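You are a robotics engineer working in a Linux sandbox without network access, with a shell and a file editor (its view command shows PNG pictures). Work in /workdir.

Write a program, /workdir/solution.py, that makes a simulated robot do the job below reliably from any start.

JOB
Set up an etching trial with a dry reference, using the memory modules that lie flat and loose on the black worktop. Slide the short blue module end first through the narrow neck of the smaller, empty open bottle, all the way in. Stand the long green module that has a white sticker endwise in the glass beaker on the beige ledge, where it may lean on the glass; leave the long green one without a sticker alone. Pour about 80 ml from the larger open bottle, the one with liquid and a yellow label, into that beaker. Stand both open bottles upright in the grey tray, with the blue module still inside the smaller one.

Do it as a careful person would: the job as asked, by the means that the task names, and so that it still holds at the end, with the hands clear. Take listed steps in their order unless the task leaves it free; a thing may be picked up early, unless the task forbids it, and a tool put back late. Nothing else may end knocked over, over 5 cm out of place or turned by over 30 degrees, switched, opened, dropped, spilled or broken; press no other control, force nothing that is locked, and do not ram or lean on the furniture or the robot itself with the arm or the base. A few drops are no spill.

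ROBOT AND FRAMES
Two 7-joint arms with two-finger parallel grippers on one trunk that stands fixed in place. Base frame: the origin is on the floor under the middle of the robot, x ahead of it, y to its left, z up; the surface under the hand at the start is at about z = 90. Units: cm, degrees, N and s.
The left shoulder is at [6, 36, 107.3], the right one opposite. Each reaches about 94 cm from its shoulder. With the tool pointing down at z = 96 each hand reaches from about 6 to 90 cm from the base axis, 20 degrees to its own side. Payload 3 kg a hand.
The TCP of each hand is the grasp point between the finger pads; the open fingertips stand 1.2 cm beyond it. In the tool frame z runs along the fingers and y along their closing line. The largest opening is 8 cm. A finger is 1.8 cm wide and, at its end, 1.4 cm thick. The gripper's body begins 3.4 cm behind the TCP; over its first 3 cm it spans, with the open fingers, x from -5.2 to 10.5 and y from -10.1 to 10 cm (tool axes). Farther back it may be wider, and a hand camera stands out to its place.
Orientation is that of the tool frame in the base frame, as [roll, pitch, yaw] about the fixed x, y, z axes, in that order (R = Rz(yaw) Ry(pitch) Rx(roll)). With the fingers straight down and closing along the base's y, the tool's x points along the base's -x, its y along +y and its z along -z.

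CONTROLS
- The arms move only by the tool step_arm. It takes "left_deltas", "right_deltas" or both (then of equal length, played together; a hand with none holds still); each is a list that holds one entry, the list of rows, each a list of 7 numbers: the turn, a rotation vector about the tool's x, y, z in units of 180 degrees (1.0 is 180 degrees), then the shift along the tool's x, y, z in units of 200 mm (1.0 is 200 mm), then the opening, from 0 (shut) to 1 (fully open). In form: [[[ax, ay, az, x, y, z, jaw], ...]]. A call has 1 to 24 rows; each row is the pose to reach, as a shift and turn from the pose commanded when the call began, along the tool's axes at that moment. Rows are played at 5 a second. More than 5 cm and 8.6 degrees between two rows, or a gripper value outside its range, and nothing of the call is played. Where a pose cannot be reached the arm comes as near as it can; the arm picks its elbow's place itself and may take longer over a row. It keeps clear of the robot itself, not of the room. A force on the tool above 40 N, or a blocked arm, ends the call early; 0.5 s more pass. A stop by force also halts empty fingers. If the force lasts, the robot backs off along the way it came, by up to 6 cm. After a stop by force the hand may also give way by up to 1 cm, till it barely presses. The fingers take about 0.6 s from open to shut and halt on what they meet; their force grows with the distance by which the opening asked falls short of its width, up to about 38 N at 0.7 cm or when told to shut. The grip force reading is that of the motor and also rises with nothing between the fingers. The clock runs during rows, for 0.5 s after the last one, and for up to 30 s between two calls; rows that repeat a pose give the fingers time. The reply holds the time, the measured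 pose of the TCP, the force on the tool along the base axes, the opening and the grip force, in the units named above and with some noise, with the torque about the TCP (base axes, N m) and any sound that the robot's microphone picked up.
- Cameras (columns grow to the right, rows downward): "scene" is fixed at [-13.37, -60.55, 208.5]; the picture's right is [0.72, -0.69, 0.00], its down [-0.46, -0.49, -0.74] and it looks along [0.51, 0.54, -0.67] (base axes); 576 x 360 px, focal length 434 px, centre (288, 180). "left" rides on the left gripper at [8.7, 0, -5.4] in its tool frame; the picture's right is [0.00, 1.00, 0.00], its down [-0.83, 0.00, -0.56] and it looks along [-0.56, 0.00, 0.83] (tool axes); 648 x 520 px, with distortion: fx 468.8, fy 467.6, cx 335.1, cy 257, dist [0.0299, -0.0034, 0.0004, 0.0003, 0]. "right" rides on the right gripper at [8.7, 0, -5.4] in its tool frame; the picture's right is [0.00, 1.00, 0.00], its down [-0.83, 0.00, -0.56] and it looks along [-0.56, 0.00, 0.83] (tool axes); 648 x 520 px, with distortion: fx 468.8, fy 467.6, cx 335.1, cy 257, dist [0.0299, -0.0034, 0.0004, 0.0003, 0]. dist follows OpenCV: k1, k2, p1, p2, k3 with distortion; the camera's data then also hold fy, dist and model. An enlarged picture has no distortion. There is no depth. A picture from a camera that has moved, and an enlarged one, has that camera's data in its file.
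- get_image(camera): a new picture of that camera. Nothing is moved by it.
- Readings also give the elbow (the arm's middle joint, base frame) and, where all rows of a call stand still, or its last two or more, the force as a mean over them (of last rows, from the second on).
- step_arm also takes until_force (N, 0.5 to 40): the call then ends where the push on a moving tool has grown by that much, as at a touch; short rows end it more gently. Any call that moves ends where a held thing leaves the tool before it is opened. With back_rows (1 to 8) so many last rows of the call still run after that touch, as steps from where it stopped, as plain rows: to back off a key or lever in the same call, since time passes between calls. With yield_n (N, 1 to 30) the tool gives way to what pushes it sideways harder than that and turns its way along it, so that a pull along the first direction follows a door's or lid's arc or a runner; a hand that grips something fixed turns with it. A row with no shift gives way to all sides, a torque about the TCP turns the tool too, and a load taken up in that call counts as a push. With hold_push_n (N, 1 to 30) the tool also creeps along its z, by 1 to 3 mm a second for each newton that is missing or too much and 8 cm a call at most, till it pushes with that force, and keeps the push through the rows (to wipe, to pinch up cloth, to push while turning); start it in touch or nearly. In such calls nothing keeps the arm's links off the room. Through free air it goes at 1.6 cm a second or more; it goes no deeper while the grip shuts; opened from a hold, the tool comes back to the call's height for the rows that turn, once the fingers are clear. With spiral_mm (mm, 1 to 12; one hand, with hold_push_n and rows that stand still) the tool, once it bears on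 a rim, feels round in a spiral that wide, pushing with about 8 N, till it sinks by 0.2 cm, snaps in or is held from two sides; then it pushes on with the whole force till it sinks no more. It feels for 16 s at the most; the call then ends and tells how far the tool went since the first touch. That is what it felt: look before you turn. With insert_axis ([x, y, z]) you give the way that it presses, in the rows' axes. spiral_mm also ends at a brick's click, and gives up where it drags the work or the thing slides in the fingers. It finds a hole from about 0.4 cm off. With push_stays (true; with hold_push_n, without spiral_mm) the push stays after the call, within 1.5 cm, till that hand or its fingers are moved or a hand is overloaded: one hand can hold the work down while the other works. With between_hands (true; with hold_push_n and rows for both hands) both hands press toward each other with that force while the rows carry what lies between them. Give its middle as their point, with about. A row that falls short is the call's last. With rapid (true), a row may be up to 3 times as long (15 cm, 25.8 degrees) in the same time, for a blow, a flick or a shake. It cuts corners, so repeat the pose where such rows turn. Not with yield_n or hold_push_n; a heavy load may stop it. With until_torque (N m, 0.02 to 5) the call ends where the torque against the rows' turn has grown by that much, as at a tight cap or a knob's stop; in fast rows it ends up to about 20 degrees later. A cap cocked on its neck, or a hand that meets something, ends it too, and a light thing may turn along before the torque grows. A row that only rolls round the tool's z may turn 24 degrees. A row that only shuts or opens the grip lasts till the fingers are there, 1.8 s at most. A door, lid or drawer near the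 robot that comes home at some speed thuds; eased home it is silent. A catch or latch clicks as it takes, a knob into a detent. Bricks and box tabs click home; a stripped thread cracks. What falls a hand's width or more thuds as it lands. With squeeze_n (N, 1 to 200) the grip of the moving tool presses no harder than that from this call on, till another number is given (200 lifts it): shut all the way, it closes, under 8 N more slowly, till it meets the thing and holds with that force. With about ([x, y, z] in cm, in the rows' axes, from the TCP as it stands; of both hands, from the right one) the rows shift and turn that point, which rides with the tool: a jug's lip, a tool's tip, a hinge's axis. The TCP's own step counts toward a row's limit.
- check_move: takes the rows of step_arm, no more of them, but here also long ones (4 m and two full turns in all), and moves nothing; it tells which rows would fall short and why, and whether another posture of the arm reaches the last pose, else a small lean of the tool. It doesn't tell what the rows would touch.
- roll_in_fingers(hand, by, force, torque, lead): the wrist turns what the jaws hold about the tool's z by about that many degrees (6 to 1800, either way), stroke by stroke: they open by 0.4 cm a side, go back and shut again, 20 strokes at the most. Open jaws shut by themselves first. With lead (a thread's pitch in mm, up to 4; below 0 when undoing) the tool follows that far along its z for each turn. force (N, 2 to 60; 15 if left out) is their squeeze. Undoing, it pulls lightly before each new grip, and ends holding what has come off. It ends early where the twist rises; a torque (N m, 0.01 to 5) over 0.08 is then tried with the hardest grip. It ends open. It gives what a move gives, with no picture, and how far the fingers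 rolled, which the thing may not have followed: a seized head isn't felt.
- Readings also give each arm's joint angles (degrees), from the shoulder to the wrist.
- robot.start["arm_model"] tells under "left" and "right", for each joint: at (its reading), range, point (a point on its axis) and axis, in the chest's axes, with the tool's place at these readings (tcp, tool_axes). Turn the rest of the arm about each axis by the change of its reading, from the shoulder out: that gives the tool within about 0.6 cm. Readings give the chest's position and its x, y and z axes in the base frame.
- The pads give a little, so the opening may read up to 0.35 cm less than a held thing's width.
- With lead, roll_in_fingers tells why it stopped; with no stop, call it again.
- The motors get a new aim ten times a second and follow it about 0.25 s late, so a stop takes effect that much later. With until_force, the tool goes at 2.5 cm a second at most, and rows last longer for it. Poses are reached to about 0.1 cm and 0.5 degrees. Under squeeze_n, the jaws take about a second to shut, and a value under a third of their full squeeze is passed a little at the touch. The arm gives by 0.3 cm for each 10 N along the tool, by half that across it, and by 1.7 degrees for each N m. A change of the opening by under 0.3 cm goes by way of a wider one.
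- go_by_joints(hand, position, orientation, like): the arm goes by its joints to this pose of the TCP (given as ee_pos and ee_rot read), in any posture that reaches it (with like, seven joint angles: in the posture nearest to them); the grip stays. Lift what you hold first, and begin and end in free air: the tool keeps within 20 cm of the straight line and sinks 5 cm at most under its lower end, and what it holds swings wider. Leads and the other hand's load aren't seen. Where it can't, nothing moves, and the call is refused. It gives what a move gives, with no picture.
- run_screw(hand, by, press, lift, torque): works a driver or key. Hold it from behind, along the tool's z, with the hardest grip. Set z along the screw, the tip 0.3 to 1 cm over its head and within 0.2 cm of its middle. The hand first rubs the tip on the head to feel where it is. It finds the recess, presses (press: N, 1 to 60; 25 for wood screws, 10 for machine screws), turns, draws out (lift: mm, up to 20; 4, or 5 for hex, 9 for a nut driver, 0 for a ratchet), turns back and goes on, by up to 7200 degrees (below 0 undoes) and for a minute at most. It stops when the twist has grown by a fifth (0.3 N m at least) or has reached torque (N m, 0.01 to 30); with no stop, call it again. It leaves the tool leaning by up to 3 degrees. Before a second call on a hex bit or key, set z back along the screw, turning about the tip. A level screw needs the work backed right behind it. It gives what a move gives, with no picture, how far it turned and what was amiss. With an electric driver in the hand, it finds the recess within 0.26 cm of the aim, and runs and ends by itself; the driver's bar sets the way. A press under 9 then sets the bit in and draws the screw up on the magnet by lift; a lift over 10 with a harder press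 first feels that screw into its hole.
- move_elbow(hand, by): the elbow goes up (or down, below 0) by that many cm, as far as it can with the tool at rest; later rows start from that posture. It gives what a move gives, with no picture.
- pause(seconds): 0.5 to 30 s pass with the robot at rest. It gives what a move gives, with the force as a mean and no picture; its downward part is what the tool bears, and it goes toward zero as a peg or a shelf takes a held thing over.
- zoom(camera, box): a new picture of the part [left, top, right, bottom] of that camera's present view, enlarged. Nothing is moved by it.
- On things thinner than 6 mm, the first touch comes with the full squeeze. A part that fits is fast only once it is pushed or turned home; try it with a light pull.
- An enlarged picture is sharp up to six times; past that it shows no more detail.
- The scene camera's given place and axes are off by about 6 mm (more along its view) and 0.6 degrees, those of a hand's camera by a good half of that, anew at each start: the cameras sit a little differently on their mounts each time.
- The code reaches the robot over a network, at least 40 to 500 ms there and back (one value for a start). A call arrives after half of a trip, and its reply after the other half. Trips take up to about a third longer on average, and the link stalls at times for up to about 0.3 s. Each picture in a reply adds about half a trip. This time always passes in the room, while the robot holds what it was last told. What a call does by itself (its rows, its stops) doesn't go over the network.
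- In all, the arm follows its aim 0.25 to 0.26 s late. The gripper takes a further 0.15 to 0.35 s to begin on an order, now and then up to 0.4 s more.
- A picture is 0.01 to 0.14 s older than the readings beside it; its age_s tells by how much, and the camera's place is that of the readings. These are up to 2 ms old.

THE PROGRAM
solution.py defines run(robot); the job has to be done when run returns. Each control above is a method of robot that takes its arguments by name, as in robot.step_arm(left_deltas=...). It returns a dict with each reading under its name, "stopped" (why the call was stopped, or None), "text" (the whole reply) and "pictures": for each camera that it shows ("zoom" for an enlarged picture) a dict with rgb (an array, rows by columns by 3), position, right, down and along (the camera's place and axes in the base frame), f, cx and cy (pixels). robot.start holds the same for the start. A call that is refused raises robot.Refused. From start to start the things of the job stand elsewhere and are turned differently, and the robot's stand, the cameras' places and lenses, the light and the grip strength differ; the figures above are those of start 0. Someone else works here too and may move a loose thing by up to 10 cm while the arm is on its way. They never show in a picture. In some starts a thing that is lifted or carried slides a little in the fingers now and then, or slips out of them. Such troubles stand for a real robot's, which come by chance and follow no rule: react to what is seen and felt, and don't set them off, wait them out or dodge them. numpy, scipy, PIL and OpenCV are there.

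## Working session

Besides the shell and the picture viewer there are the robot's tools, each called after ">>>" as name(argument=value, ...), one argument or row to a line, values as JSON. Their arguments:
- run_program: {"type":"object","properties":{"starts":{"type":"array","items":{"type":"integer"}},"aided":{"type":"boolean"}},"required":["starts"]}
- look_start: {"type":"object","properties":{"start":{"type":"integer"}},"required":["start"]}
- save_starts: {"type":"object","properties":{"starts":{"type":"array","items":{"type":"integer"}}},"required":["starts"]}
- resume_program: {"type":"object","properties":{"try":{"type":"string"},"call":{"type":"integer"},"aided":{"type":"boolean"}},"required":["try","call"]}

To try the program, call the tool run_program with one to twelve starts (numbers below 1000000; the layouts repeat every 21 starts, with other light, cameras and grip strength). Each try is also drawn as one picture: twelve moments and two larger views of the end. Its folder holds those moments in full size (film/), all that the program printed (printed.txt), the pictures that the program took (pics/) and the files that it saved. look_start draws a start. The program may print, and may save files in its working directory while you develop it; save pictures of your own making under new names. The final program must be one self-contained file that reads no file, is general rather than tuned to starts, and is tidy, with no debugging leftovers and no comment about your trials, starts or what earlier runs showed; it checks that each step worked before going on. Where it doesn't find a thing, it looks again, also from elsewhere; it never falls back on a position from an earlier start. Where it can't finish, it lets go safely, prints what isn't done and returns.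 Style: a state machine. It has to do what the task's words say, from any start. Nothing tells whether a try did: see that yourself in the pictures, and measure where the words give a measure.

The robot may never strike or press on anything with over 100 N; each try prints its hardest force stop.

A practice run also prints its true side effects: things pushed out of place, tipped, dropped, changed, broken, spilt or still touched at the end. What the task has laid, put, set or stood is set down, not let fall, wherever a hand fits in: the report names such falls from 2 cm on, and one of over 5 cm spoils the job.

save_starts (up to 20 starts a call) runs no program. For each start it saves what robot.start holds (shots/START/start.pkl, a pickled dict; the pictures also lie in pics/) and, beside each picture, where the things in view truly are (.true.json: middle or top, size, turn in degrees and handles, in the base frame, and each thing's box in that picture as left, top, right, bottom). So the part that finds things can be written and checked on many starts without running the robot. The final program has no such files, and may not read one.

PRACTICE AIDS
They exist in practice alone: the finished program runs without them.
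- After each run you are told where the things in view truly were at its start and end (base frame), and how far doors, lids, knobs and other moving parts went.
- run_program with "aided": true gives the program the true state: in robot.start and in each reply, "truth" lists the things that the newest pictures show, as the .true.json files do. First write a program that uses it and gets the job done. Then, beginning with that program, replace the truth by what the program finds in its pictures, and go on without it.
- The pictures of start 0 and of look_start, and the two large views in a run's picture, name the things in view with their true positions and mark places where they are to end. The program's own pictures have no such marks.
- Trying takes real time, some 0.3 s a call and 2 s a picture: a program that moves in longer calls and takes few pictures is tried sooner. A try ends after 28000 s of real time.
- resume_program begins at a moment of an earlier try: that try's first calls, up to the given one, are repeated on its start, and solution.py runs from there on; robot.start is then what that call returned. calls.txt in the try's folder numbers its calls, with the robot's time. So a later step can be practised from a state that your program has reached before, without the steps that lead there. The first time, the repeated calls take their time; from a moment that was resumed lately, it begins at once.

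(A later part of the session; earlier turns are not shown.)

>>> run_program(
  starts=[339,345,346,348,347,313,336,344,337,341,350,354],
  aided=true,
)

```text
start 339: the program ran to its end; ended at 727 s after 243 calls; force stops 0; side effects: none; picture: runs/027_start339/film.png
truly, at the start (base frame, cm): laptop memory module middle [58.6, -5.7, 90.5], turned 72.0 degrees; sample bottle top [42.4, -27.1, 90.4], turned 135.0 degrees; column stand middle [88.9, 21.9, 118.0], turned -90.0 degrees; memory module middle [60.1, -4.0, 90.2], turned -99.0 degrees; beaker top [41.9, -2.9, 90.4], turned 177.0 degrees; etchant bottle middle [40.7, 20.9, 96.8], turned -13.0 degrees; lab beaker middle [42.1, -2.9, 94.7], turned 177.0 degrees; laptop tray middle [27.4, -6.9, 91.6], turned 87.0 degrees; sample bottle middle [42.4, -27.1, 94.7], turned 135.0 degrees; luer socket middle [72.1, 5.2, 114.5], turned -91.0 degrees; luer collar middle [72.1, 5.5, 113.6], turned -91.0 degrees; thin PTFE tubing middle [74.5, -1.9, 115.4]; thick silicone tubing middle [72.7, 7.4, 108.7]; pump plug middle [45.7, -47.7, 107.0], turned -90.0 degrees; luer collar middle [71.8, 5.9, 105.6], turned -84.0 degrees; luer socket middle [71.3, 5.7, 104.8], turned -84.0 degrees
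truly, at the end (base frame, cm): laptop memory module middle [27.4, -11.7, 94.2], turned -4.0 degrees; column stand middle [88.9, 21.9, 118.0], turned -90.0 degrees; memory module middle [42.7, -3.0, 96.3], turned -13.0 degrees; beaker top [41.9, -2.9, 90.4], turned 177.0 degrees; etchant bottle middle [27.3, -3.3, 97.2], turned -74.0 degrees; lab beaker middle [42.1, -2.9, 94.7], turned 177.0 degrees; laptop tray middle [27.4, -6.9, 91.6], turned 87.0 degrees; sample bottle middle [27.2, -11.7, 95.1], turned 135.0 degrees; pump plug middle [45.7, -47.7, 107.0], turned -90.0 degrees; thin PTFE tubing middle [79.6, 16.3, 116.0]; luer collar middle [75.4, 11.1, 107.8], turned -145.0 degrees; blue ported cap middle [71.7, 19.1, 97.6], turned -90.0 degrees; blue ported cap middle [71.4, 25.0, 96.6], turned -90.0 degrees; thin PTFE tubing middle [83.8, 22.0, 117.0]; memory module middle [63.8, 24.0, 93.3], turned -116.0 degrees
truly, parts that move: pump speed dial turns from 0 (shut) to 270 (open) degrees: 129.6 at the start, 129.6 to 129.6 on the way, 129.6 at the end; white tube clamp turns from 0 (shut) to 60 (open) degrees: -0 at the start, -0 to -0 on the way, -0 at the end; tube clamp catch slides from 0 (shut) to 5 (open) mm: -0 at the start, -0 to -0 on the way, -0 at the end; pump rotor turns from 0 (shut) to 360 (open) degrees: -0 at the start, -0 to -0 on the way, -0 at the end; pump power switch turns from -14 (shut) to 14 (open) degrees: 14 at the start, 14 to 14 on the way, 14 at the end; max key slides from 0 (shut) to 2 (open) mm: -0 at the start, -0 to -0 on the way, -0 at the end

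start 345: the program ran to its end; ended at 796 s after 257 calls; force stops 0; side effects: none; picture: runs/027_start345/film.png
truly, at the start (base frame, cm): laptop memory module middle [58.6, -10.7, 90.5], turned 72.0 degrees; sample bottle top [39.5, -22.4, 90.4], turned -151.0 degrees; column stand middle [88.9, 16.9, 118.0], turned -90.0 degrees; memory module middle [60.1, -9.0, 90.2], turned -99.0 degrees; beaker top [44.5, -9.0, 90.4], turned -44.0 degrees; etchant bottle middle [40.6, 17.3, 96.8], turned 145.0 degrees; lab beaker middle [44.4, -8.9, 94.7], turned -44.0 degrees; laptop tray middle [30.0, -6.0, 91.6], turned -90.0 degrees; sample bottle middle [39.5, -22.4, 94.7], turned -151.0 degrees; luer socket middle [72.1, 0.3, 114.5], turned -91.0 degrees; luer collar middle [72.1, 0.5, 113.6], turned -91.0 degrees; luer collar middle [75.6, -14.6, 109.2], turned -86.0 degrees; thin PTFE tubing middle [74.5, -6.9, 115.4]; thick silicone tubing middle [74.6, -18.0, 102.3]; thick silicone tubing middle [72.7, 2.4, 108.7]; pump speed dial middle [79.1, -15.5, 108.0], turned to 129.6 degrees (shut 0.0, open 270.0)
truly, at the end (base frame, cm): laptop memory module middle [29.8, -11.4, 94.2], turned -44.0 degrees; sample bottle top [30.0, -11.6, 90.8], turned -151.0 degrees; column stand middle [88.9, 16.9, 118.0], turned -90.0 degrees; memory module middle [45.2, -9.4, 96.3], turned -28.0 degrees; beaker top [44.5, -9.0, 90.4], turned -44.0 degrees; etchant bottle middle [30.2, -2.0, 97.2], turned 69.0 degrees; lab beaker middle [44.4, -8.9, 94.7], turned -44.0 degrees; laptop tray middle [30.0, -6.0, 91.6], turned -90.0 degrees; sample bottle middle [30.0, -11.6, 95.1], turned -151.0 degrees; pump plug middle [45.7, -52.7, 107.0], turned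 -90.0 degrees
truly, parts that move: pump speed dial turns from 0 (shut) to 270 (open) degrees: 129.6 at the start, 129.6 to 129.6 on the way, 129.6 at the end; pump power switch turns from -14 (shut) to 14 (open) degrees: 14 at the start, 14 to 14 on the way, 14 at the end; white tube clamp turns from 0 (shut) to 60 (open) degrees: -0 at the start, -0 to -0 on the way, -0 at the end; pump rotor turns from 0 (shut) to 360 (open) degrees: -0 at the start, -0 to -0 on the way, -0 at the end; tube clamp catch slides from 0 (shut) to 5 (open) mm: -0 at the start, -0 to -0 on the way, -0 at the end; zero key slides from 0 (shut) to 2 (open) mm: -0 at the start, -0 to -0 on the way, -0 at the end; reverse key slides from 0 (shut) to 2 (open) mm: -0 at the start, -0 to -0 on the way, -0 at the end; run key slides from 0 (shut) to 2 (open) mm: -0 at the start, -0 to -0 on the way, -0 at the end

start 346: the program ran to its end; ended at 701 s after 224 calls; force stops 0; side effects: none; picture: runs/027_start346/film.png
truly, at the start (base frame, cm): laptop memory module middle [63.6, -0.7, 90.5], turned 72.0 degrees; column stand middle [93.9, 26.9, 118.0], turned -90.0 degrees; memory module middle [65.1, 1.0, 90.2], turned -99.0 degrees; beaker top [36.0, 21.3, 90.4], turned 122.0 degrees; etchant bottle middle [44.7, 35.2, 96.8], turned 97.0 degrees; lab beaker middle [36.1, 21.1, 94.7], turned 122.0 degrees; laptop tray middle [34.9, 0.3, 91.6], turned 79.0 degrees; sample bottle middle [44.4, -27.0, 94.7], turned 55.0 degrees; white vent plug middle [75.8, 24.8, 103.4], turned -90.0 degrees; thick silicone tubing middle [77.7, 12.4, 108.7]; bluish PTFE tubing middle [77.9, 21.7, 105.7]; bluish PTFE tubing middle [76.9, 31.5, 105.7]; luer socket middle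 [79.5, 19.4, 107.0], turned -145.0 degrees; pump plug middle [50.7, -42.7, 107.0], turned -90.0 degrees; luer collar middle [79.6, 29.6, 108.0], turned -150.0 degrees; luer socket middle [80.1, 28.7, 108.1], turned -150.0 degrees
truly, at the end (base frame, cm): laptop memory module middle [33.2, -3.1, 94.2], turned -86.0 degrees; column stand middle [93.9, 26.9, 118.0], turned -90.0 degrees; memory module middle [36.8, 21.3, 96.3], turned 2.0 degrees; beaker top [36.0, 21.3, 90.4], turned 122.0 degrees; etchant bottle middle [35.8, 4.1, 97.2], turned 97.0 degrees; lab beaker middle [36.1, 21.1, 94.7], turned 122.0 degrees; laptop tray middle [34.9, 0.3, 91.6], turned 79.0 degrees; sample bottle middle [33.2, -3.5, 95.1], turned 57.0 degrees; pump plug middle [50.7, -42.7, 107.0], turned -90.0 degrees; memory module middle [68.8, 29.1, 93.3], turned -116.0 degrees
truly, parts that move: white tube clamp turns from 0 (shut) to 60 (open) degrees: -0 at the start, -0 to -0 on the way, -0 at the end; pump rotor turns from 0 (shut) to 360 (open) degrees: -0 at the start, -0 to -0 on the way, -0 at the end; tube clamp catch slides from 0 (shut) to 5 (open) mm: -0 at the start, -0 to -0 on the way, -0 at the end

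start 348: the program ran to its end; ended at 1163 s after 452 calls; force stops 0; side effects: laptop tray tipped; etchant bottle tipped; spilled 17 ml or g; laptop tray was pushed out of place; laptop tray is still touched; etchant bottle is still touched; picture: runs/027_start348/film.png
truly, at the start (base frame, cm): laptop memory module middle [58.6, -5.7, 90.5], turned 72.0 degrees; sample bottle top [38.7, -33.6, 90.4], turned -20.0 degrees; column stand middle [88.9, 21.9, 118.0], turned -90.0 degrees; memory module middle [60.1, -4.0, 90.2], turned -99.0 degrees; beaker top [32.0, 16.5, 90.4], turned -114.0 degrees; etchant bottle middle [35.8, 27.8, 96.8], turned -157.0 degrees; lab beaker middle [32.1, 16.7, 94.7], turned -114.0 degrees; laptop tray middle [30.2, -3.5, 91.6], turned -107.0 degrees; sample bottle middle [38.7, -33.6, 94.7], turned -20.0 degrees; thin PTFE tubing middle [79.6, 16.3, 116.0]; luer collar middle [74.6, 24.6, 108.0], turned -150.0 degrees; luer socket middle [75.1, 23.7, 108.1], turned -150.0 degrees; luer socket middle [72.1, 5.3, 114.5], turned -91.0 degrees; luer collar middle [72.1, 5.5, 113.6], turned -91.0 degrees; thin PTFE tubing middle [83.8, 22.1, 117.0]; bluish PTFE tubing middle [71.9, 26.5, 105.7]
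truly, at the end (base frame, cm): sample bottle top [27.8, -10.8, 90.4], turned -47.0 degrees; column stand middle [88.9, 21.9, 118.0], turned -90.0 degrees; memory module middle [32.8, 16.1, 96.3], turned -22.0 degrees; beaker top [32.1, 16.4, 90.4], turned -111.0 degrees; etchant bottle middle [5.5, -0.4, 77.5], turned 73.0 degrees; lab beaker middle [32.2, 16.6, 94.7], turned -111.0 degrees; laptop tray middle [16.1, 3.8, 83.5], turned -156.0 degrees; sample bottle middle [27.8, -10.8, 94.7], turned -47.0 degrees; pump plug middle [45.7, -47.7, 107.0], turned -90.0 degrees
truly, parts that move: pump speed dial turns from 0 (shut) to 270 (open) degrees: 129.6 at the start, 129.6 to 129.6 on the way, 129.6 at the end; white tube clamp turns from 0 (shut) to 60 (open) degrees: -0 at the start, -0 to -0 on the way, -0 at the end; pump rotor turns from 0 (shut) to 360 (open) degrees: -0 at the start, -0 to -0 on the way, -0 at the end; tube clamp catch slides from 0 (shut) to 5 (open) mm: -0 at the start, -0 to -0 on the way, -0 at the end

start 347: the program ran to its end; ended at 660 s after 217 calls; force stops 0; side effects: none; picture: runs/027_start347/film.png
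truly, at the start (base frame, cm): laptop memory module middle [58.6, -0.7, 90.5], turned 72.0 degrees; sample bottle top [44.0, 5.7, 90.4], turned 113.0 degrees; column stand middle [88.9, 26.9, 118.0], turned -90.0 degrees; memory module middle [60.1, 1.0, 90.2], turned -99.0 degrees; beaker top [47.1, 23.7, 90.4], turned 168.0 degrees; etchant bottle middle [37.3, 25.7, 96.8], turned 90.0 degrees; lab beaker middle [47.3, 23.7, 94.7], turned 168.0 degrees; laptop tray middle [27.9, 2.8, 91.6], turned 100.0 degrees; sample bottle middle [44.0, 5.7, 94.7], turned 113.0 degrees; luer socket middle [75.7, -4.1, 110.2], turned -86.0 degrees; luer collar middle [75.6, -4.7, 109.2], turned -86.0 degrees; thin PTFE tubing middle [74.5, 3.1, 115.4]; pump speed dial middle [79.1, -5.5, 108.0], turned to 129.6 degrees (shut 0.0, open 270.0); thick silicone tubing middle [74.6, -8.0, 102.3]; pump power switch middle [78.5, -5.7, 104.7], turned to 14.0 degrees (shut -14.0, open 14.0); max key middle [78.2, -2.5, 103.9], slid to -0.0 (shut 0.0, open 0.2)
truly, at the end (base frame, cm): laptop memory module middle [27.8, -1.8, 94.2], turned 48.0 degrees; sample bottle top [28.0, -1.6, 90.8], turned 116.0 degrees; memory module middle [47.6, 23.0, 96.3], turned -59.0 degrees; beaker top [47.2, 23.7, 90.4], turned 167.0 degrees; etchant bottle middle [27.6, 6.7, 97.2], turned 63.0 degrees; lab beaker middle [47.3, 23.7, 94.7], turned 167.0 degrees; laptop tray middle [27.9, 2.8, 91.6], turned 100.0 degrees; sample bottle middle [28.0, -1.6, 95.1], turned 116.0 degrees; pump plug middle [45.7, -42.7, 107.0], turned -90.0 degrees; blue ported cap middle [71.7, 24.1, 97.6], turned -90.0 degrees; memory module middle [63.8, 29.0, 93.3], turned -116.0 degrees
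truly, parts that move: pump speed dial turns from 0 (shut) to 270 (open) degrees: 129.6 at the start, 129.6 to 129.6 on the way, 129.6 at the end; pump power switch turns from -14 (shut) to 14 (open) degrees: 14 at the start, 14 to 14 on the way, 14 at the end; max key slides from 0 (shut) to 2 (open) mm: -0 at the start, -0 to -0 on the way, -0 at the end; white tube clamp turns from 0 (shut) to 60 (open) degrees: -0 at the start, -0 to -0 on the way, -0 at the end; pump rotor turns from 0 (shut) to 360 (open) degrees: -0 at the start, -0 to -0 on the way, -0 at the end; tube clamp catch slides from 0 (shut) to 5 (open) mm: -0 at the start, -0 to -0 on the way, -0 at the end; zero key slides from 0 (shut) to 2 (open) mm: -0 at the start, -0 to -0 on the way, -0 at the end

start 313: the program ran to its end; ended at 694 s after 220 calls; force stops 0; side effects: none; picture: runs/027_start313/film.png
truly, at the start (base frame, cm): laptop memory module middle [63.6, -5.7, 90.5], turned 72.0 degrees; sample bottle top [42.1, -29.9, 90.4], turned -13.0 degrees; column stand middle [93.9, 21.9, 118.0], turned -90.0 degrees; memory module middle [65.1, -4.0, 90.2], turned -99.0 degrees; beaker top [52.4, 4.1, 90.4], turned 64.0 degrees; etchant bottle middle [46.1, 19.8, 96.8], turned -98.0 degrees; lab beaker middle [52.3, 3.9, 94.7], turned 64.0 degrees; laptop tray middle [33.7, -4.1, 91.6], turned 95.0 degrees; sample bottle middle [42.1, -29.9, 94.7], turned -13.0 degrees; luer socket middle [77.1, 5.2, 114.5], turned -91.0 degrees; luer collar middle [77.1, 5.5, 113.6], turned -91.0 degrees; pump plug middle [50.7, -47.7, 107.0], turned -90.0 degrees; thick silicone tubing middle [77.7, 7.4, 108.7]; thin PTFE tubing middle [79.5, -1.9, 115.4]; luer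 collar middle [76.8, 5.9, 105.6], turned -84.0 degrees; luer socket middle [76.3, 5.7, 104.8], turned -84.0 degrees
truly, at the end (base frame, cm): laptop memory module middle [34.0, -8.6, 94.2], turned -83.0 degrees; sample bottle top [34.2, -8.7, 90.8], turned -14.0 degrees; column stand middle [93.9, 21.9, 118.0], turned -90.0 degrees; memory module middle [53.2, 3.9, 96.3], turned -12.0 degrees; beaker top [52.4, 4.1, 90.4], turned 64.0 degrees; etchant bottle middle [33.2, -0.7, 97.2], turned -119.0 degrees; lab beaker middle [52.3, 3.9, 94.7], turned 64.0 degrees; laptop tray middle [33.7, -4.1, 91.6], turned 95.0 degrees; sample bottle middle [34.2, -8.7, 95.1], turned -14.0 degrees; pump plug middle [50.7, -47.7, 107.0], turned -90.0 degrees; thin PTFE tubing middle [84.6, 16.3, 116.0]; blue ported cap middle [76.7, 19.1, 97.6], turned -90.0 degrees; blue ported cap middle [76.4, 25.0, 96.6], turned -90.0 degrees; memory module middle [68.8, 24.0, 93.3], turned -116.0 degrees
truly, parts that move: pump speed dial turns from 0 (shut) to 270 (open) degrees: 129.6 at the start, 129.6 to 129.6 on the way, 129.6 at the end; white tube clamp turns from 0 (shut) to 60 (open) degrees: -0 at the start, -0 to -0 on the way, -0 at the end; pump rotor turns from 0 (shut) to 360 (open) degrees: -0 at the start, -0 to -0 on the way, -0 at the end; tube clamp catch slides from 0 (shut) to 5 (open) mm: -0 at the start, -0 to -0 on the way, -0 at the end; pump power switch turns from -14 (shut) to 14 (open) degrees: 14 at the start, 14 to 14 on the way, 14 at the end; max key slides from 0 (shut) to 2 (open) mm: -0 at the start, -0 to -0 on the way, -0 at the end

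start 336: the program ran to its end; ended at 58 s after 30 calls; force stops 0; side effects: none; picture: runs/027_start336/film.png
truly, at the start (base frame, cm): laptop memory module middle [68.6, -5.7, 90.5], turned 72.0 degrees; sample bottle top [60.2, -25.4, 90.4], turned -2.0 degrees; column stand middle [98.9, 21.9, 118.0], turned -90.0 degrees; memory module middle [70.1, -4.0, 90.2], turned -99.0 degrees; beaker top [58.4, 2.9, 90.4], turned -142.0 degrees; etchant bottle middle [48.7, 22.3, 96.8], turned 178.0 degrees; lab beaker middle [58.5, 3.0, 94.7], turned -142.0 degrees; laptop tray middle [39.4, -18.2, 91.6], turned 82.0 degrees; sample bottle middle [60.2, -25.4, 94.7], turned -2.0 degrees; luer socket middle [82.1, 5.3, 114.5], turned -91.0 degrees; luer collar middle [82.1, 5.5, 113.6], turned -91.0 degrees; bluish PTFE tubing middle [81.9, 26.5, 105.7]; white vent plug middle [80.8, 19.8, 103.4], turned -90.0 degrees; bluish PTFE tubing middle [82.9, 16.7, 105.7]; luer collar middle [84.6, 24.6, 108.0], turned -150.0 degrees; luer socket middle [85.1, 23.7, 108.1], turned -150.0 degrees
truly, at the end (base frame, cm): laptop memory module middle [58.1, -8.8, 90.2], turned -93.0 degrees; sample bottle top [60.2, -25.4, 90.4], turned -2.0 degrees; column stand middle [98.9, 21.9, 118.0], turned -90.0 degrees; memory module middle [69.6, -3.7, 90.2], turned -100.0 degrees; etchant bottle middle [48.7, 22.3, 96.8], turned 178.0 degrees; lab beaker middle [58.5, 3.0, 94.7], turned -142.0 degrees; laptop tray middle [39.4, -18.2, 91.6], turned 82.0 degrees; sample bottle middle [60.2, -25.4, 94.7], turned -2.0 degrees; thick silicone tubing middle [80.4, -6.8, 96.9]; white tube clamp middle [84.8, -6.9, 98.8], turned to -0.0 degrees (shut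 0.0, open 60.0); luer socket middle [83.5, 2.4, 101.6], turned -94.0 degrees; luer collar middle [83.2, 2.5, 100.7], turned -94.0 degrees; memory module middle [73.3, -1.3, 90.1], turned -99.0 degrees; pump rotor middle [84.7, -6.5, 96.1], turned to -0.0 degrees (shut 0.0, open 360.0); pump speed dial middle [89.1, -10.5, 108.0], turned to 129.6 degrees (shut 0.0, open 270.0); thick silicone tubing middle [85.2, 4.7, 105.6]
truly, parts that move: pump speed dial turns from 0 (shut) to 270 (open) degrees: 129.6 at the start, 129.6 to 129.6 on the way, 129.6 at the end; white tube clamp turns from 0 (shut) to 60 (open) degrees: -0 at the start, -0 to -0 on the way, -0 at the end; pump rotor turns from 0 (shut) to 360 (open) degrees: -0 at the start, -0 to -0 on the way, -0 at the end; tube clamp catch slides from 0 (shut) to 5 (open) mm: -0 at the start, -0 to -0 on the way, -0 at the end

start 344: the program ran to its end; ended at 363 s after 167 calls; force stops 0; side effects: none; picture: runs/027_start344/film.png
truly, at the start (base frame, cm): laptop memory module middle [63.6, -0.7, 90.5], turned 72.0 degrees; sample bottle top [44.9, -19.2, 90.4], turned 54.0 degrees; column stand middle [93.9, 26.9, 118.0], turned -90.0 degrees; memory module middle [65.1, 1.0, 90.2], turned -99.0 degrees; beaker top [51.7, 2.7, 90.4], turned -80.0 degrees; etchant bottle middle [37.7, 37.9, 96.8], turned -134.0 degrees; lab beaker middle [51.7, 2.9, 94.7], turned -80.0 degrees; laptop tray middle [36.0, 9.3, 91.6], turned -85.0 degrees; sample bottle middle [44.9, -19.2, 94.7], turned 54.0 degrees; thin PTFE tubing middle [84.6, 21.3, 116.0]; thick silicone tubing middle [77.7, 12.4, 108.7]; bluish PTFE tubing middle [77.9, 21.7, 105.7]; luer socket middle [79.5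, 19.4, 107.0], turned -145.0 degrees; luer collar middle [79.6, 29.6, 108.0], turned -150.0 degrees; luer socket middle [80.1, 28.7, 108.1], turned -150.0 degrees; white vent plug middle [75.8, 24.8, 103.4], turned -90.0 degrees
truly, at the end (base frame, cm): laptop memory module middle [41.9, -6.0, 90.2], turned -178.0 degrees; sample bottle top [44.9, -19.2, 90.4], turned 54.0 degrees; column stand middle [93.9, 26.9, 118.0], turned -90.0 degrees; memory module middle [57.1, -21.0, 90.5], turned -134.0 degrees; etchant bottle middle [37.7, 37.9, 96.8], turned -134.0 degrees; lab beaker middle [51.7, 2.9, 94.7], turned -80.0 degrees; laptop tray middle [36.0, 9.3, 91.6], turned -85.0 degrees; sample bottle middle [44.9, -19.2, 94.7], turned 54.0 degrees; pump plug middle [50.7, -42.7, 107.0], turned -90.0 degrees
truly, parts that move: pump power switch turns from -14 (shut) to 14 (open) degrees: 14 at the start, 14 to 14 on the way, 14 at the end; max key slides from 0 (shut) to 2 (open) mm: -0 at the start, -0 to -0 on the way, -0 at the end; zero key slides from 0 (shut) to 2 (open) mm: -0 at the start, -0 to -0 on the way, -0 at the end; white tube clamp turns from 0 (shut) to 60 (open) degrees: -0 at the start, -0 to -0 on the way, -0 at the end; tube clamp catch slides from 0 (shut) to 5 (open) mm: -0 at the start, -0 to -0 on the way, -0 at the end; pump rotor turns from 0 (shut) to 360 (open) degrees: -0 at the start, -0 to -0 on the way, -0 at the end; pump speed dial turns from 0 (shut) to 270 (open) degrees: 129.6 at the start, 129.6 to 129.6 on the way, 129.6 at the end

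start 337: the program ran to its end; ended at 1197 s after 351 calls; force stops 0; side effects: none; picture: runs/027_start337/film.png
truly, at the start (base frame, cm): laptop memory module middle [58.6, -10.7, 90.5], turned 72.0 degrees; sample bottle top [35.1, -22.0, 90.4], turned 43.0 degrees; column stand middle [88.9, 16.9, 118.0], turned -90.0 degrees; memory module middle [60.1, -9.0, 90.2], turned -99.0 degrees; etchant bottle middle [31.7, 20.1, 96.8], turned -165.0 degrees; lab beaker middle [44.8, 19.0, 94.7], turned -91.0 degrees; laptop tray middle [27.8, 0.8, 91.6], turned 89.0 degrees; sample bottle middle [35.1, -22.0, 94.7], turned 43.0 degrees; luer socket middle [75.7, -14.1, 110.2], turned -86.0 degrees; luer collar middle [75.6, -14.7, 109.2], turned -86.0 degrees; luer socket middle [72.1, 0.2, 114.5], turned -91.0 degrees; luer collar middle [72.1, 0.5, 113.6], turned -91.0 degrees; thin PTFE tubing middle [74.5, -6.9, 115.4]; thin PTFE tubing middle [79.6, 11.3, 116.0]; pump plug middle [45.7, -52.7, 107.0], turned -90.0 degrees; thick silicone tubing middle [74.6, -18.0, 102.3]
truly, at the end (base frame, cm): laptop memory module middle [28.1, -3.6, 94.2], turned 122.0 degrees; column stand middle [88.9, 16.9, 118.0], turned -90.0 degrees; memory module middle [45.5, 19.2, 96.2], turned 30.0 degrees; beaker top [44.8, 18.8, 90.4], turned -91.0 degrees; etchant bottle middle [28.4, 4.7, 97.2], turned 167.0 degrees; lab beaker middle [44.8, 19.0, 94.7], turned -91.0 degrees; laptop tray middle [27.8, 0.8, 91.6], turned 89.0 degrees; sample bottle middle [27.9, -3.6, 95.1], turned 43.0 degrees; pump plug middle [45.7, -52.7, 107.0], turned -90.0 degrees
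truly, parts that move: pump speed dial turns from 0 (shut) to 270 (open) degrees: 129.6 at the start, 129.6 to 129.6 on the way, 129.6 at the end; pump power switch turns from -14 (shut) to 14 (open) degrees: 14 at the start, 14 to 14 on the way, 14 at the end; max key slides from 0 (shut) to 2 (open) mm: -0 at the start, -0 to -0 on the way, -0 at the end; white tube clamp turns from 0 (shut) to 60 (open) degrees: -0 at the start, -0 to -0 on the way, -0 at the end; pump rotor turns from 0 (shut) to 360 (open) degrees: -0 at the start, -0 to -0 on the way, -0 at the end; tube clamp catch slides from 0 (shut) to 5 (open) mm: -0 at the start, -0 to -0 on the way, -0 at the end; hood light switch turns from -14 (shut) to 14 (open) degrees: 14 at the start, 14 to 14 on the way, 14 at the end; fan switch turns from -14 (shut) to 14 (open) degrees: 14 at the start, 14 to 14 on the way, 14 at the end

start 341: the program ran to its end; ended at 1026 s after 345 calls; force stops 0; side effects: none; picture: runs/027_start341/film.png
truly, at the start (base frame, cm): laptop memory module middle [63.6, -0.7, 90.5], turned 72.0 degrees; column stand middle [93.9, 26.9, 118.0], turned -90.0 degrees; memory module middle [65.1, 1.0, 90.2], turned -99.0 degrees; etchant bottle middle [39.5, 36.6, 96.8], turned -114.0 degrees; lab beaker middle [50.0, 7.7, 94.7], turned -131.0 degrees; laptop tray middle [35.2, 15.9, 91.6], turned -86.0 degrees; sample bottle middle [37.8, -15.8, 94.7], turned -35.0 degrees; bluish PTFE tubing middle [76.9, 31.5, 105.7]; luer collar middle [79.6, 29.6, 108.0], turned -150.0 degrees; luer socket middle [80.1, 28.7, 108.1], turned -150.0 degrees; white vent plug middle [75.0, 30.0, 101.4], turned -90.0 degrees; white vent plug middle [75.8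, 24.8, 103.4], turned -90.0 degrees; thin PTFE tubing middle [84.6, 21.3, 116.0]; bluish PTFE tubing middle [77.9, 21.7, 105.7]; bluish PTFE tubing middle [80.6, 26.7, 104.7]; blue ported cap middle [76.4, 30.0, 96.6], turned -90.0 degrees
truly, at the end (base frame, cm): laptop memory module middle [35.5, 10.9, 94.2], turned 106.0 degrees; sample bottle top [35.5, 11.1, 90.8], turned -35.0 degrees; column stand middle [93.9, 26.9, 118.0], turned -90.0 degrees; memory module middle [50.7, 7.9, 96.3], turned 10.0 degrees; etchant bottle middle [34.7, 19.5, 97.2], turned -84.0 degrees; lab beaker middle [50.0, 7.7, 94.7], turned -131.0 degrees; laptop tray middle [35.2, 15.9, 91.6], turned -86.0 degrees; sample bottle middle [35.5, 11.1, 95.1], turned -35.0 degrees; blue ported cap middle [76.7, 24.1, 97.6], turned -90.0 degrees; pump plug middle [50.7, -42.7, 107.0], turned -90.0 degrees; blue ported cap middle [76.4, 30.0, 96.6], turned -90.0 degrees; memory module middle [68.8, 29.0, 93.3], turned -116.0 degrees
truly, parts that move: white tube clamp turns from 0 (shut) to 60 (open) degrees: -0 at the start, -0 to -0 on the way, -0 at the end; pump rotor turns from 0 (shut) to 360 (open) degrees: -0 at the start, -0 to -0 on the way, -0 at the end; tube clamp catch slides from 0 (shut) to 5 (open) mm: -0 at the start, -0 to -0 on the way, -0 at the end

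start 350: the program ran to its end; ended at 927 s after 321 calls; force stops 0; side effects: none; picture: runs/027_start350/film.png
truly, at the start (base frame, cm): laptop memory module middle [68.6, -5.7, 90.5], turned 72.0 degrees; sample bottle top [43.3, -9.1, 90.4], turned 111.0 degrees; column stand middle [98.9, 21.9, 118.0], turned -90.0 degrees; memory module middle [70.1, -4.0, 90.2], turned -99.0 degrees; etchant bottle middle [36.0, 30.1, 96.8], turned 164.0 degrees; lab beaker middle [57.6, 12.9, 94.7], turned 65.0 degrees; laptop tray middle [42.1, 10.3, 91.6], turned 93.0 degrees; sample bottle middle [43.3, -9.1, 94.7], turned 111.0 degrees; luer socket middle [85.7, -9.1, 110.2], turned -86.0 degrees; luer collar middle [85.6, -9.7, 109.2], turned -86.0 degrees; thin PTFE tubing middle [84.5, -1.9, 115.4]; thick silicone tubing middle [84.6, -13.0, 102.3]; pump speed dial middle [89.1, -10.5, 108.0], turned to 129.6 degrees (shut 0.0, open 270.0); pump power switch middle [88.5, -10.7, 104.7], turned to 14.0 degrees (shut -14.0, open 14.0); thick silicone tubing middle [80.4, -6.9, 96.9]; max key middle [88.2, -7.5, 103.9], slid to -0.0 (shut 0.0, open 0.2)
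truly, at the end (base frame, cm): laptop memory module middle [42.6, 5.6, 94.2], turned 91.0 degrees; sample bottle top [42.5, 5.7, 90.8], turned 111.0 degrees; column stand middle [98.9, 21.9, 118.0], turned -90.0 degrees; memory module middle [58.5, 12.9, 96.3], turned -10.0 degrees; beaker top [57.7, 13.1, 90.4], turned 65.0 degrees; etchant bottle middle [42.2, 13.9, 97.2], turned -121.0 degrees; lab beaker middle [57.6, 12.9, 94.7], turned 65.0 degrees; laptop tray middle [42.1, 10.3, 91.6], turned 93.0 degrees; sample bottle middle [42.5, 5.7, 95.1], turned 111.0 degrees; pump plug middle [55.7, -47.7, 107.0], turned -90.0 degrees
truly, parts that move: pump speed dial turns from 0 (shut) to 270 (open) degrees: 129.6 at the start, 129.6 to 129.6 on the way, 129.6 at the end; pump power switch turns from -14 (shut) to 14 (open) degrees: 14 at the start, 14 to 14 on the way, 14 at the end; max key slides from 0 (shut) to 2 (open) mm: -0 at the start, -0 to -0 on the way, -0 at the end; white tube clamp turns from 0 (shut) to 60 (open) degrees: -0 at the start, -0 to -0 on the way, -0 at the end; pump rotor turns from 0 (shut) to 360 (open) degrees: -0 at the start, -0 to -0 on the way, -0 at the end; tube clamp catch slides from 0 (shut) to 5 (open) mm: -0 at the start, -0 to -0 on the way, -0 at the end

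start 354: the program ran to its end; ended at 1072 s after 365 calls; force stops 0; side effects: none; picture: runs/027_start354/film.png
truly, at the start (base frame, cm): laptop memory module middle [63.6, -5.7, 90.5], turned 72.0 degrees; sample bottle top [51.2, -16.2, 90.4], turned -167.0 degrees; column stand middle [93.9, 21.9, 118.0], turned -90.0 degrees; memory module middle [65.1, -4.0, 90.2], turned -99.0 degrees; beaker top [53.6, 3.9, 90.4], turned 136.0 degrees; etchant bottle middle [37.0, 26.2, 96.8], turned 10.0 degrees; lab beaker middle [53.7, 3.8, 94.7], turned 136.0 degrees; laptop tray middle [33.6, -12.0, 91.6], turned -83.0 degrees; sample bottle middle [51.2, -16.2, 94.7], turned -167.0 degrees; pump plug middle [50.7, -47.7, 107.0], turned -90.0 degrees; luer socket middle [77.1, 5.2, 114.5], turned -91.0 degrees; luer collar middle [77.1, 5.5, 113.6], turned -91.0 degrees; thick silicone tubing middle [77.7, 7.4, 108.7]; bluish PTFE tubing middle [76.9, 26.5, 105.7]; bluish PTFE tubing middle [77.9, 16.7, 105.7]; white vent plug middle [75.8, 19.8, 103.4], turned -90.0 degrees
truly, at the end (base frame, cm): laptop memory module middle [34.4, -16.8, 94.2], turned 91.0 degrees; sample bottle top [34.4, -16.4, 90.8], turned -167.0 degrees; column stand middle [93.9, 21.9, 118.0], turned -90.0 degrees; memory module middle [54.0, 3.1, 96.3], turned -71.0 degrees; beaker top [53.6, 3.9, 90.4], turned 136.0 degrees; etchant bottle middle [32.8, -7.5, 97.2], turned 43.0 degrees; lab beaker middle [53.7, 3.8, 94.7], turned 136.0 degrees; laptop tray middle [33.6, -12.0, 91.6], turned -83.0 degrees; sample bottle middle [34.4, -16.4, 95.1], turned -167.0 degrees; pump plug middle [50.7, -47.7, 107.0], turned -90.0 degrees; thin PTFE tubing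 middle [84.6, 16.3, 116.0]; luer collar middle [80.4, 11.1, 107.8], turned -145.0 degrees; blue ported cap middle [76.7, 19.1, 97.6], turned -90.0 degrees; thin PTFE tubing middle [88.8, 22.0, 117.0]; blue ported cap middle [76.4, 25.0, 96.6], turned -90.0 degrees; memory module middle [68.8, 24.0, 93.3], turned -116.0 degrees
truly, parts that move: pump speed dial turns from 0 (shut) to 270 (open) degrees: 129.6 at the start, 129.6 to 129.6 on the way, 129.6 at the end; white tube clamp turns from 0 (shut) to 60 (open) degrees: -0 at the start, -0 to -0 on the way, -0 at the end; tube clamp catch slides from 0 (shut) to 5 (open) mm: -0 at the start, -0 to -0 on the way, -0 at the end
```

```bash
cd /workdir; ls; cat dev/sum.sh; dev/sum.sh 027 2>&1 | head -150
```

```text
dev
old
pics
runs
shots
solution.py
src
start0
viz
#!/bin/sh
# usage: sum.sh RUN : the non-routine lines of each log
for d in /workdir/runs/$1_start*; do echo "#### $d"; grep -v -E '^  [0-9]+ |^  (near|still|find|module|error)|^== |^Done' $d/log.txt | cut -c1-150; echo "   low:" $(awk '/^  near/ && $3<0.62 {printf "%s:%s ", $2, $3} /^  module/ && $2<0.85 {printf "module:%s ", $2}' $d/log.txt); done
#### /workdir/runs/027_start313
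LAYOUT 19
  held 0.80 [-0.02  0.06  0.08]
  held 0.80 [-0.02  0.06  0.08]
  held 0.64 [ 0.26  0.07 -0.01]
  held 0.76 [0.28 0.07 0.  ]
At 86.5 degrees 23 ml have been poured.
  held 0.76 [0.29 0.09 0.02]
At 91.7 degrees 69 ml have been poured.
  held 0.74 [0.29 0.08 0.02]
At 92.9 degrees 78 ml have been poured.
  held 0.63 [0.27 0.08 0.  ]
  held 0.66 [0.48 0.03 0.11]
  held 0.55 [0.45 0.01 0.11]
  held 0.63 [0.49 0.09 0.03]
The job is done.
END real 1923
   low: module:0.84 module:0.79
#### /workdir/runs/027_start336
LAYOUT 0
Traceback (most recent call last):
  File "solution.py", line 1928, in run
    job.survey(); job.pick_module(); flip(job); job.todo.pop(0)
                                     ~~~~^^^^^
  File "solution.py", line 1899, in flip
    arm=job.holder; name=arm.grip.name; arm.rise(); other=arm.other
                                        ~~~~~~~~^^
  File "solution.py", line 589, in rise
    self.follow([above])
    ~~~~~~~~~~~^^^^^^^^^
  File "solution.py", line 620, in follow
    self.check(self.play([path[part[0] - 1 + round(s * len(part))] for s in share], **extras))
    ~~~~~~~~~~^^^^^^^^^^^^^^^^^^^^^^^^^^^^^^^^^^^^^^^^^^^^^^^^^^^^^^^^^^^^^^^^^^^^^^^^^^^^^^^^
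  File "solution.py", line 601, in check
    raise Trouble(f"the {self.side} arm stopped: {reply['stopped']}")
<run_path>.Trouble: the right arm stopped: stopped in row 8 (right hand): the held thing left the tool; the commanded pose is now the measured one

END real 148
   low:
#### /workdir/runs/027_start337
LAYOUT 1
DISPLACED blue [-9.63 -0.72  0.  ]
PICK_MODULE: the blue has been moved
DISPLACED sample [ 4.92 -1.64  0.  ]
INSERT: the sample is not where it was
DISPLACED green [-3.04 -0.98  0.  ]
PICK_MODULE: the green has been moved
DISPLACED beaker [ 1.22 -4.97  0.  ]
STAND: the beaker has been moved
DISPLACED etchant [3.88 4.34 0.  ]
PICK_BOTTLE: the etchant is not where it was
DISPLACED beaker [-0.64  8.23  0.  ]
  held 0.84 [ 0.04 -0.    0.07]
  held 0.84 [ 0.04 -0.    0.07]
POUR: the beaker has been moved
  held 0.85 [ 0.05 -0.01  0.09]
  held 0.94 [ 0.05 -0.01  0.08]
  held 0.91 [ 0.04 -0.    0.07]
At 86.5 degrees 37 ml have been poured.
  held 0.90 [ 0.03 -0.01  0.04]
At 91.4 degrees 74 ml have been poured.
  held 0.91 [-0.   -0.01  0.04]
At 92.1 degrees 78 ml have been poured.
DISPLACED tray [ 7.84 -1.93  0.  ]
  held 0.93 [ 0.02 -0.02  0.04]
STOW: the tray has been moved
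  held 0.94 [ 0.03 -0.02  0.05]
  held 0.91 [ 0.01 -0.02  0.05]
  held 0.94 [ 0.02 -0.02  0.06]
  held 0.94 [ 0.02 -0.01  0.04]
DISPLACED sample [-0.69  4.07  0.  ]
PICK_BOTTLE: the sample has been moved
DISPLACED tray [ 3.3  -9.17  0.  ]
STOW: the tray has been moved
The job is done.
END real 2503
   low: neck:0.13 module:0.74 module:0.77 etchant:0.22
#### /workdir/runs/027_start339
LAYOUT 3
  held 0.77 [-0.07  0.05  0.06]
  held 0.77 [-0.07  0.05  0.06]
  held 0.66 [-0.06  0.06  0.02]
  held 0.86 [-0.04  0.04  0.03]
At 86.5 degrees 45 ml have been poured.
  held 0.82 [-0.06  0.06  0.06]
At 90.5 degrees 83 ml have been poured.
  held 0.64 [-0.06  0.05  0.  ]
STOW: the large bottle is better carried to the tray by its neck
The job is done.
END real 2094
   low: module:0.84
#### /workdir/runs/027_start341
LAYOUT 5
DISPLACED blue [ 2.93 -8.14  0.  ]
PICK_MODULE: the blue has been moved
DISPLACED sample [-0.75  3.29  0.  ]
INSERT: the sample is not where it was
DISPLACED green [-2.78  1.8   0.  ]
PICK_MODULE: the green has been moved
DISPLACED beaker [0.59 6.02 0.  ]
STAND: the beaker has been moved
DISPLACED etchant [ 7.13 -5.34  0.  ]
PICK_BOTTLE: the etchant is not where it was
DISPLACED beaker [-7.73  0.34  0.  ]
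  held 0.79 [0.04 0.05 0.03]
  held 0.79 [0.04 0.05 0.03]
POUR: there is no way to the beaker with this grasp
  held 0.80 [0.07 0.   0.03]
  held 0.84 [ 0.09 -0.   -0.02]
  held 0.79 [ 0.09  0.   -0.01]
  held 0.87 [ 0.1   0.01 -0.02]
At 86.5 degrees 22 ml have been poured.
  held 0.85 [ 0.08 -0.    0.01]
At 91.7 degrees 72 ml have been poured.
  held 0.85 [ 0.08 -0.01 -0.  ]
At 92.6 degrees 80 ml have been poured.
DISPLACED tray [ 2.51 -2.37  0.  ]
  held 0.73 [ 0.06 -0.   -0.01]
STOW: the tray has been moved
  held 0.74 [ 0.07  0.   -0.02]
  held 0.75 [ 0.08  0.01 -0.05]
  held 0.72 [ 0.07  0.01 -0.05]
  held 0.73 [ 0.07  0.01 -0.02]
DISPLACED sample [ 3.14 -3.35  0.  ]
PICK_BOTTLE: the sample has been moved
DISPLACED tray [-0.22 -9.68  0.  ]
STOW: the tray has been moved
The job is done.
END real 2777
   low: neck:0.00 module:0.79 etchant:0.16 beaker:0.61 beaker:0.60 beaker:0.61 beaker:0.59 beaker:0.60
#### /workdir/runs/027_start344
LAYOUT 8
PICK_MODULE: there is no way to take the blue
PICK_MODULE: there is no way to take the blue
PICK_MODULE: there is no way to take the blue
PICK_MODULE: there is no way to take the blue
PICK_MODULE: there is no way to take the blue
PICK_MODULE: there is no way to take the blue
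PICK_MODULE: there is no way to take the blue
Not done: the blue module into the small bottle; the green module into the beaker; 80 ml into the beaker; the large bottle into the tray; the small bo
END real 847
   low:
#### /workdir/runs/027_start345
LAYOUT 9
  held 0.78 [ 0.03  0.05 -0.01]
  held 0.78 [ 0.03  0.05 -0.  ]
  held 0.49 [ 0.71  0.03 -0.21]
  held 0.65 [ 0.68  0.05 -0.11]
  held 0.66 [ 0.68  0.06 -0.1 ]
  held 0.59 [ 0.67  0.03 -0.13]
```

```bash
cd /workdir; wc -l src/*.py; cat dev/build.sh; ls runs | tail -20
```

```text
  122 src/a_core.py
  126 src/b_arm.py
  418 src/c_move.py
  532 src/d_eye.py
  642 src/e_job.py
 1840 total
#!/bin/sh
# usage: build.sh stub|dev|final
cd /workdir
case $1 in
stub) cat src/a_core.py src/b_arm.py src/c_move.py src/d_eye.py dev/stub.py src/e_job.py dev/spy.py > solution.py;;
dev) cat src/a_core.py src/b_arm.py src/c_move.py src/d_eye.py src/e_job.py dev/spy.py > solution.py;;
final) cat src/a_core.py src/b_arm.py src/c_move.py src/d_eye.py src/e_job.py > solution.py;;
esac
python -c "import ast;ast.parse(open('solution.py').read())"; wc -l solution.py
026_start231
026_start239
026_start311
026_start313
026_start316
026_start318
026_start320
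026_start322
027_start313
027_start336
027_start337
027_start339
027_start341
027_start344
027_start345
027_start346
027_start347
027_start348
027_start350
027_start354
```

```bash
cd /workdir; dev/sum.sh 027 2>&1 | sed -n '150,400p' | grep -v '^  held' 
```

```text
At 86.5 degrees 39 ml have been poured.
At 91.2 degrees 71 ml have been poured.
At 92.2 degrees 81 ml have been poured.
STOW: the large bottle is better carried to the tray by its neck
The job is done.
END real 2188
   low:
#### /workdir/runs/027_start346
LAYOUT 10
At 86.5 degrees 19 ml have been poured.
At 91.7 degrees 61 ml have been poured.
At 93.9 degrees 75 ml have been poured.
STOW: the large bottle is better carried to the tray by its neck
The job is done.
END real 1968
   low: module:0.81
#### /workdir/runs/027_start347
LAYOUT 11
At 86.5 degrees 43 ml have been poured.
At 90.8 degrees 71 ml have been poured.
At 91.8 degrees 78 ml have been poured.
The job is done.
END real 1732
   low: neck:0.55 neck:0.53 neck:0.54 module:0.70
#### /workdir/runs/027_start348
LAYOUT 12
At 86.5 degrees 41 ml have been poured.
At 91.0 degrees 81 ml have been poured.
STOW: the large bottle is better carried to the tray by its neck
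STOW: the left arm stopped: stopped in row 16 (left hand): the held thing left the tool; the commanded pose is now the measured one
STOW: the tray has been moved
STOW: the tray is not where it was
SURVEY: the tray was not found
SURVEY: the tray was not found
  REFUSED go_by_joints left [  2.9  -0.2 148.2] [ 73. -14.  11.  69.  14. 126.  91.] it found no way there; nothing moved
  REFUSED go_by_joints left [  2.9  -0.2 148.2] [ 73. -14.  11.  69.  14. 126.  91.] it found no way there; nothing moved
  REFUSED go_by_joints left [  2.9  -0.2 148.2] [ 73. -14.  11.  69.  14. 126.  91.] it found no way there; nothing moved
  REFUSED go_by_joints left [  2.9  -0.2 148.2] [ 73. -14.  11.  69.  14. 126.  91.] it found no way there; nothing moved
  REFUSED go_by_joints left [  2.9  -0.2 148.2] [ 73. -14.  11.  69.  14. 126.  91.] it found no way there; nothing moved
  REFUSED go_by_joints left [  2.9  -0.2 148.2] [ 73. -14.  11.  69.  14. 126.  91.] it found no way there; nothing moved
  REFUSED go_by_joints left [  2.9  -0.2 148.2] [ 73. -14.  11.  69.  14. 126.  91.] it found no way there; nothing moved
  REFUSED go_by_joints left [  2.9  -0.2 148.2] [104. -14. -11.  69.   8. 124.  97.] it found no way there; nothing moved
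  REFUSED go_by_joints left [  2.9  -0.2 148.2] [104. -14. -11.  69.   8. 124.  97.] it found no way there; nothing moved
  REFUSED go_by_joints left [  2.9  -0.2 148.2] [104. -14. -11.  69.   8. 124.  97.] it found no way there; nothing moved
  REFUSED go_by_joints left [  2.9  -0.2 148.2] [104. -14. -11.  69.   8. 124.  97.] it found no way there; nothing moved
  REFUSED go_by_joints left [  2.9  -0.2 148.2] [104. -14. -11.  69.   8. 124.  97.] it found no way there; nothing moved
  REFUSED go_by_joints left [  2.9  -0.2 148.2] [104. -14. -11.  69.   8. 124.  97.] it found no way there; nothing moved
STOW: there is no way to the tray with this grasp
PICK_BOTTLE: there is no way to take the sample
PICK_BOTTLE: there is no way to take the sample
Not done: the small bottle into the tray
END real 7088
   low: module:0.82 tray:0.50
#### /workdir/runs/027_start350
LAYOUT 14
DISPLACED blue [ 2.69 -4.83  0.  ]
PICK_MODULE: the blue has been moved
DISPLACED sample [ 4.78 -5.77  0.  ]
INSERT: the sample is not where it was
DISPLACED green [ 0.62 -7.99  0.  ]
PICK_MODULE: the green has been moved
DISPLACED beaker [-7.39 -3.62  0.  ]
STAND: there is no way to the beaker with this grasp
DISPLACED etchant [1.01 7.48 0.  ]
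PICK_BOTTLE: the etchant has been moved
DISPLACED beaker [-1.88  5.95  0.  ]
POUR: the beaker has been moved
At 86.5 degrees 33 ml have been poured.
At 91.7 degrees 78 ml have been poured.
DISPLACED tray [-1.58 -2.8   0.  ]
STOW: the tray has been moved
DISPLACED sample [ 2.84 -2.97  0.  ]
PICK_BOTTLE: the sample has been moved
DISPLACED tray [ 1.87 -9.75  0.  ]
STOW: the tray has been moved
The job is done.
END real 2144
   low: neck:0.11 neck:0.56
#### /workdir/runs/027_start354
LAYOUT 18
DISPLACED blue [-6.47  4.74  0.  ]
PICK_MODULE: the blue has been moved
DISPLACED sample [-6.91 -2.94  0.  ]
INSERT: the sample is not where it was
DISPLACED green [-3.81  0.59  0.  ]
PICK_MODULE: the green has been moved
DISPLACED beaker [-0.81 -9.32  0.  ]
STAND: the beaker has been moved
DISPLACED etchant [ 3.01 -1.01  0.  ]
PICK_BOTTLE: the etchant has been moved
DISPLACED beaker [-3.45 -6.52  0.  ]
POUR: the beaker has been moved
RECOVER: the etchant has slipped out of the fingers
At 86.5 degrees 20 ml have been poured.
At 91.7 degrees 84 ml have been poured.
DISPLACED tray [5.18 5.26 0.  ]
  POSTURE [  14.  -43.  -16.   92.   40.   72. -138.] [  41.  -50.  -20.   93.   14.   64. -124.]
STOW: the tray is not where it was
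DISPLACED sample [-6.89 -2.27  0.  ]
PICK_BOTTLE: the sample has been moved
DISPLACED tray [ 3.32 -9.42  0.  ]
STOW: the tray has been moved
The job is done.
END real 2657
   low: neck:0.00 neck:0.58 neck:0.55 module:0.69 tray:0.55
```

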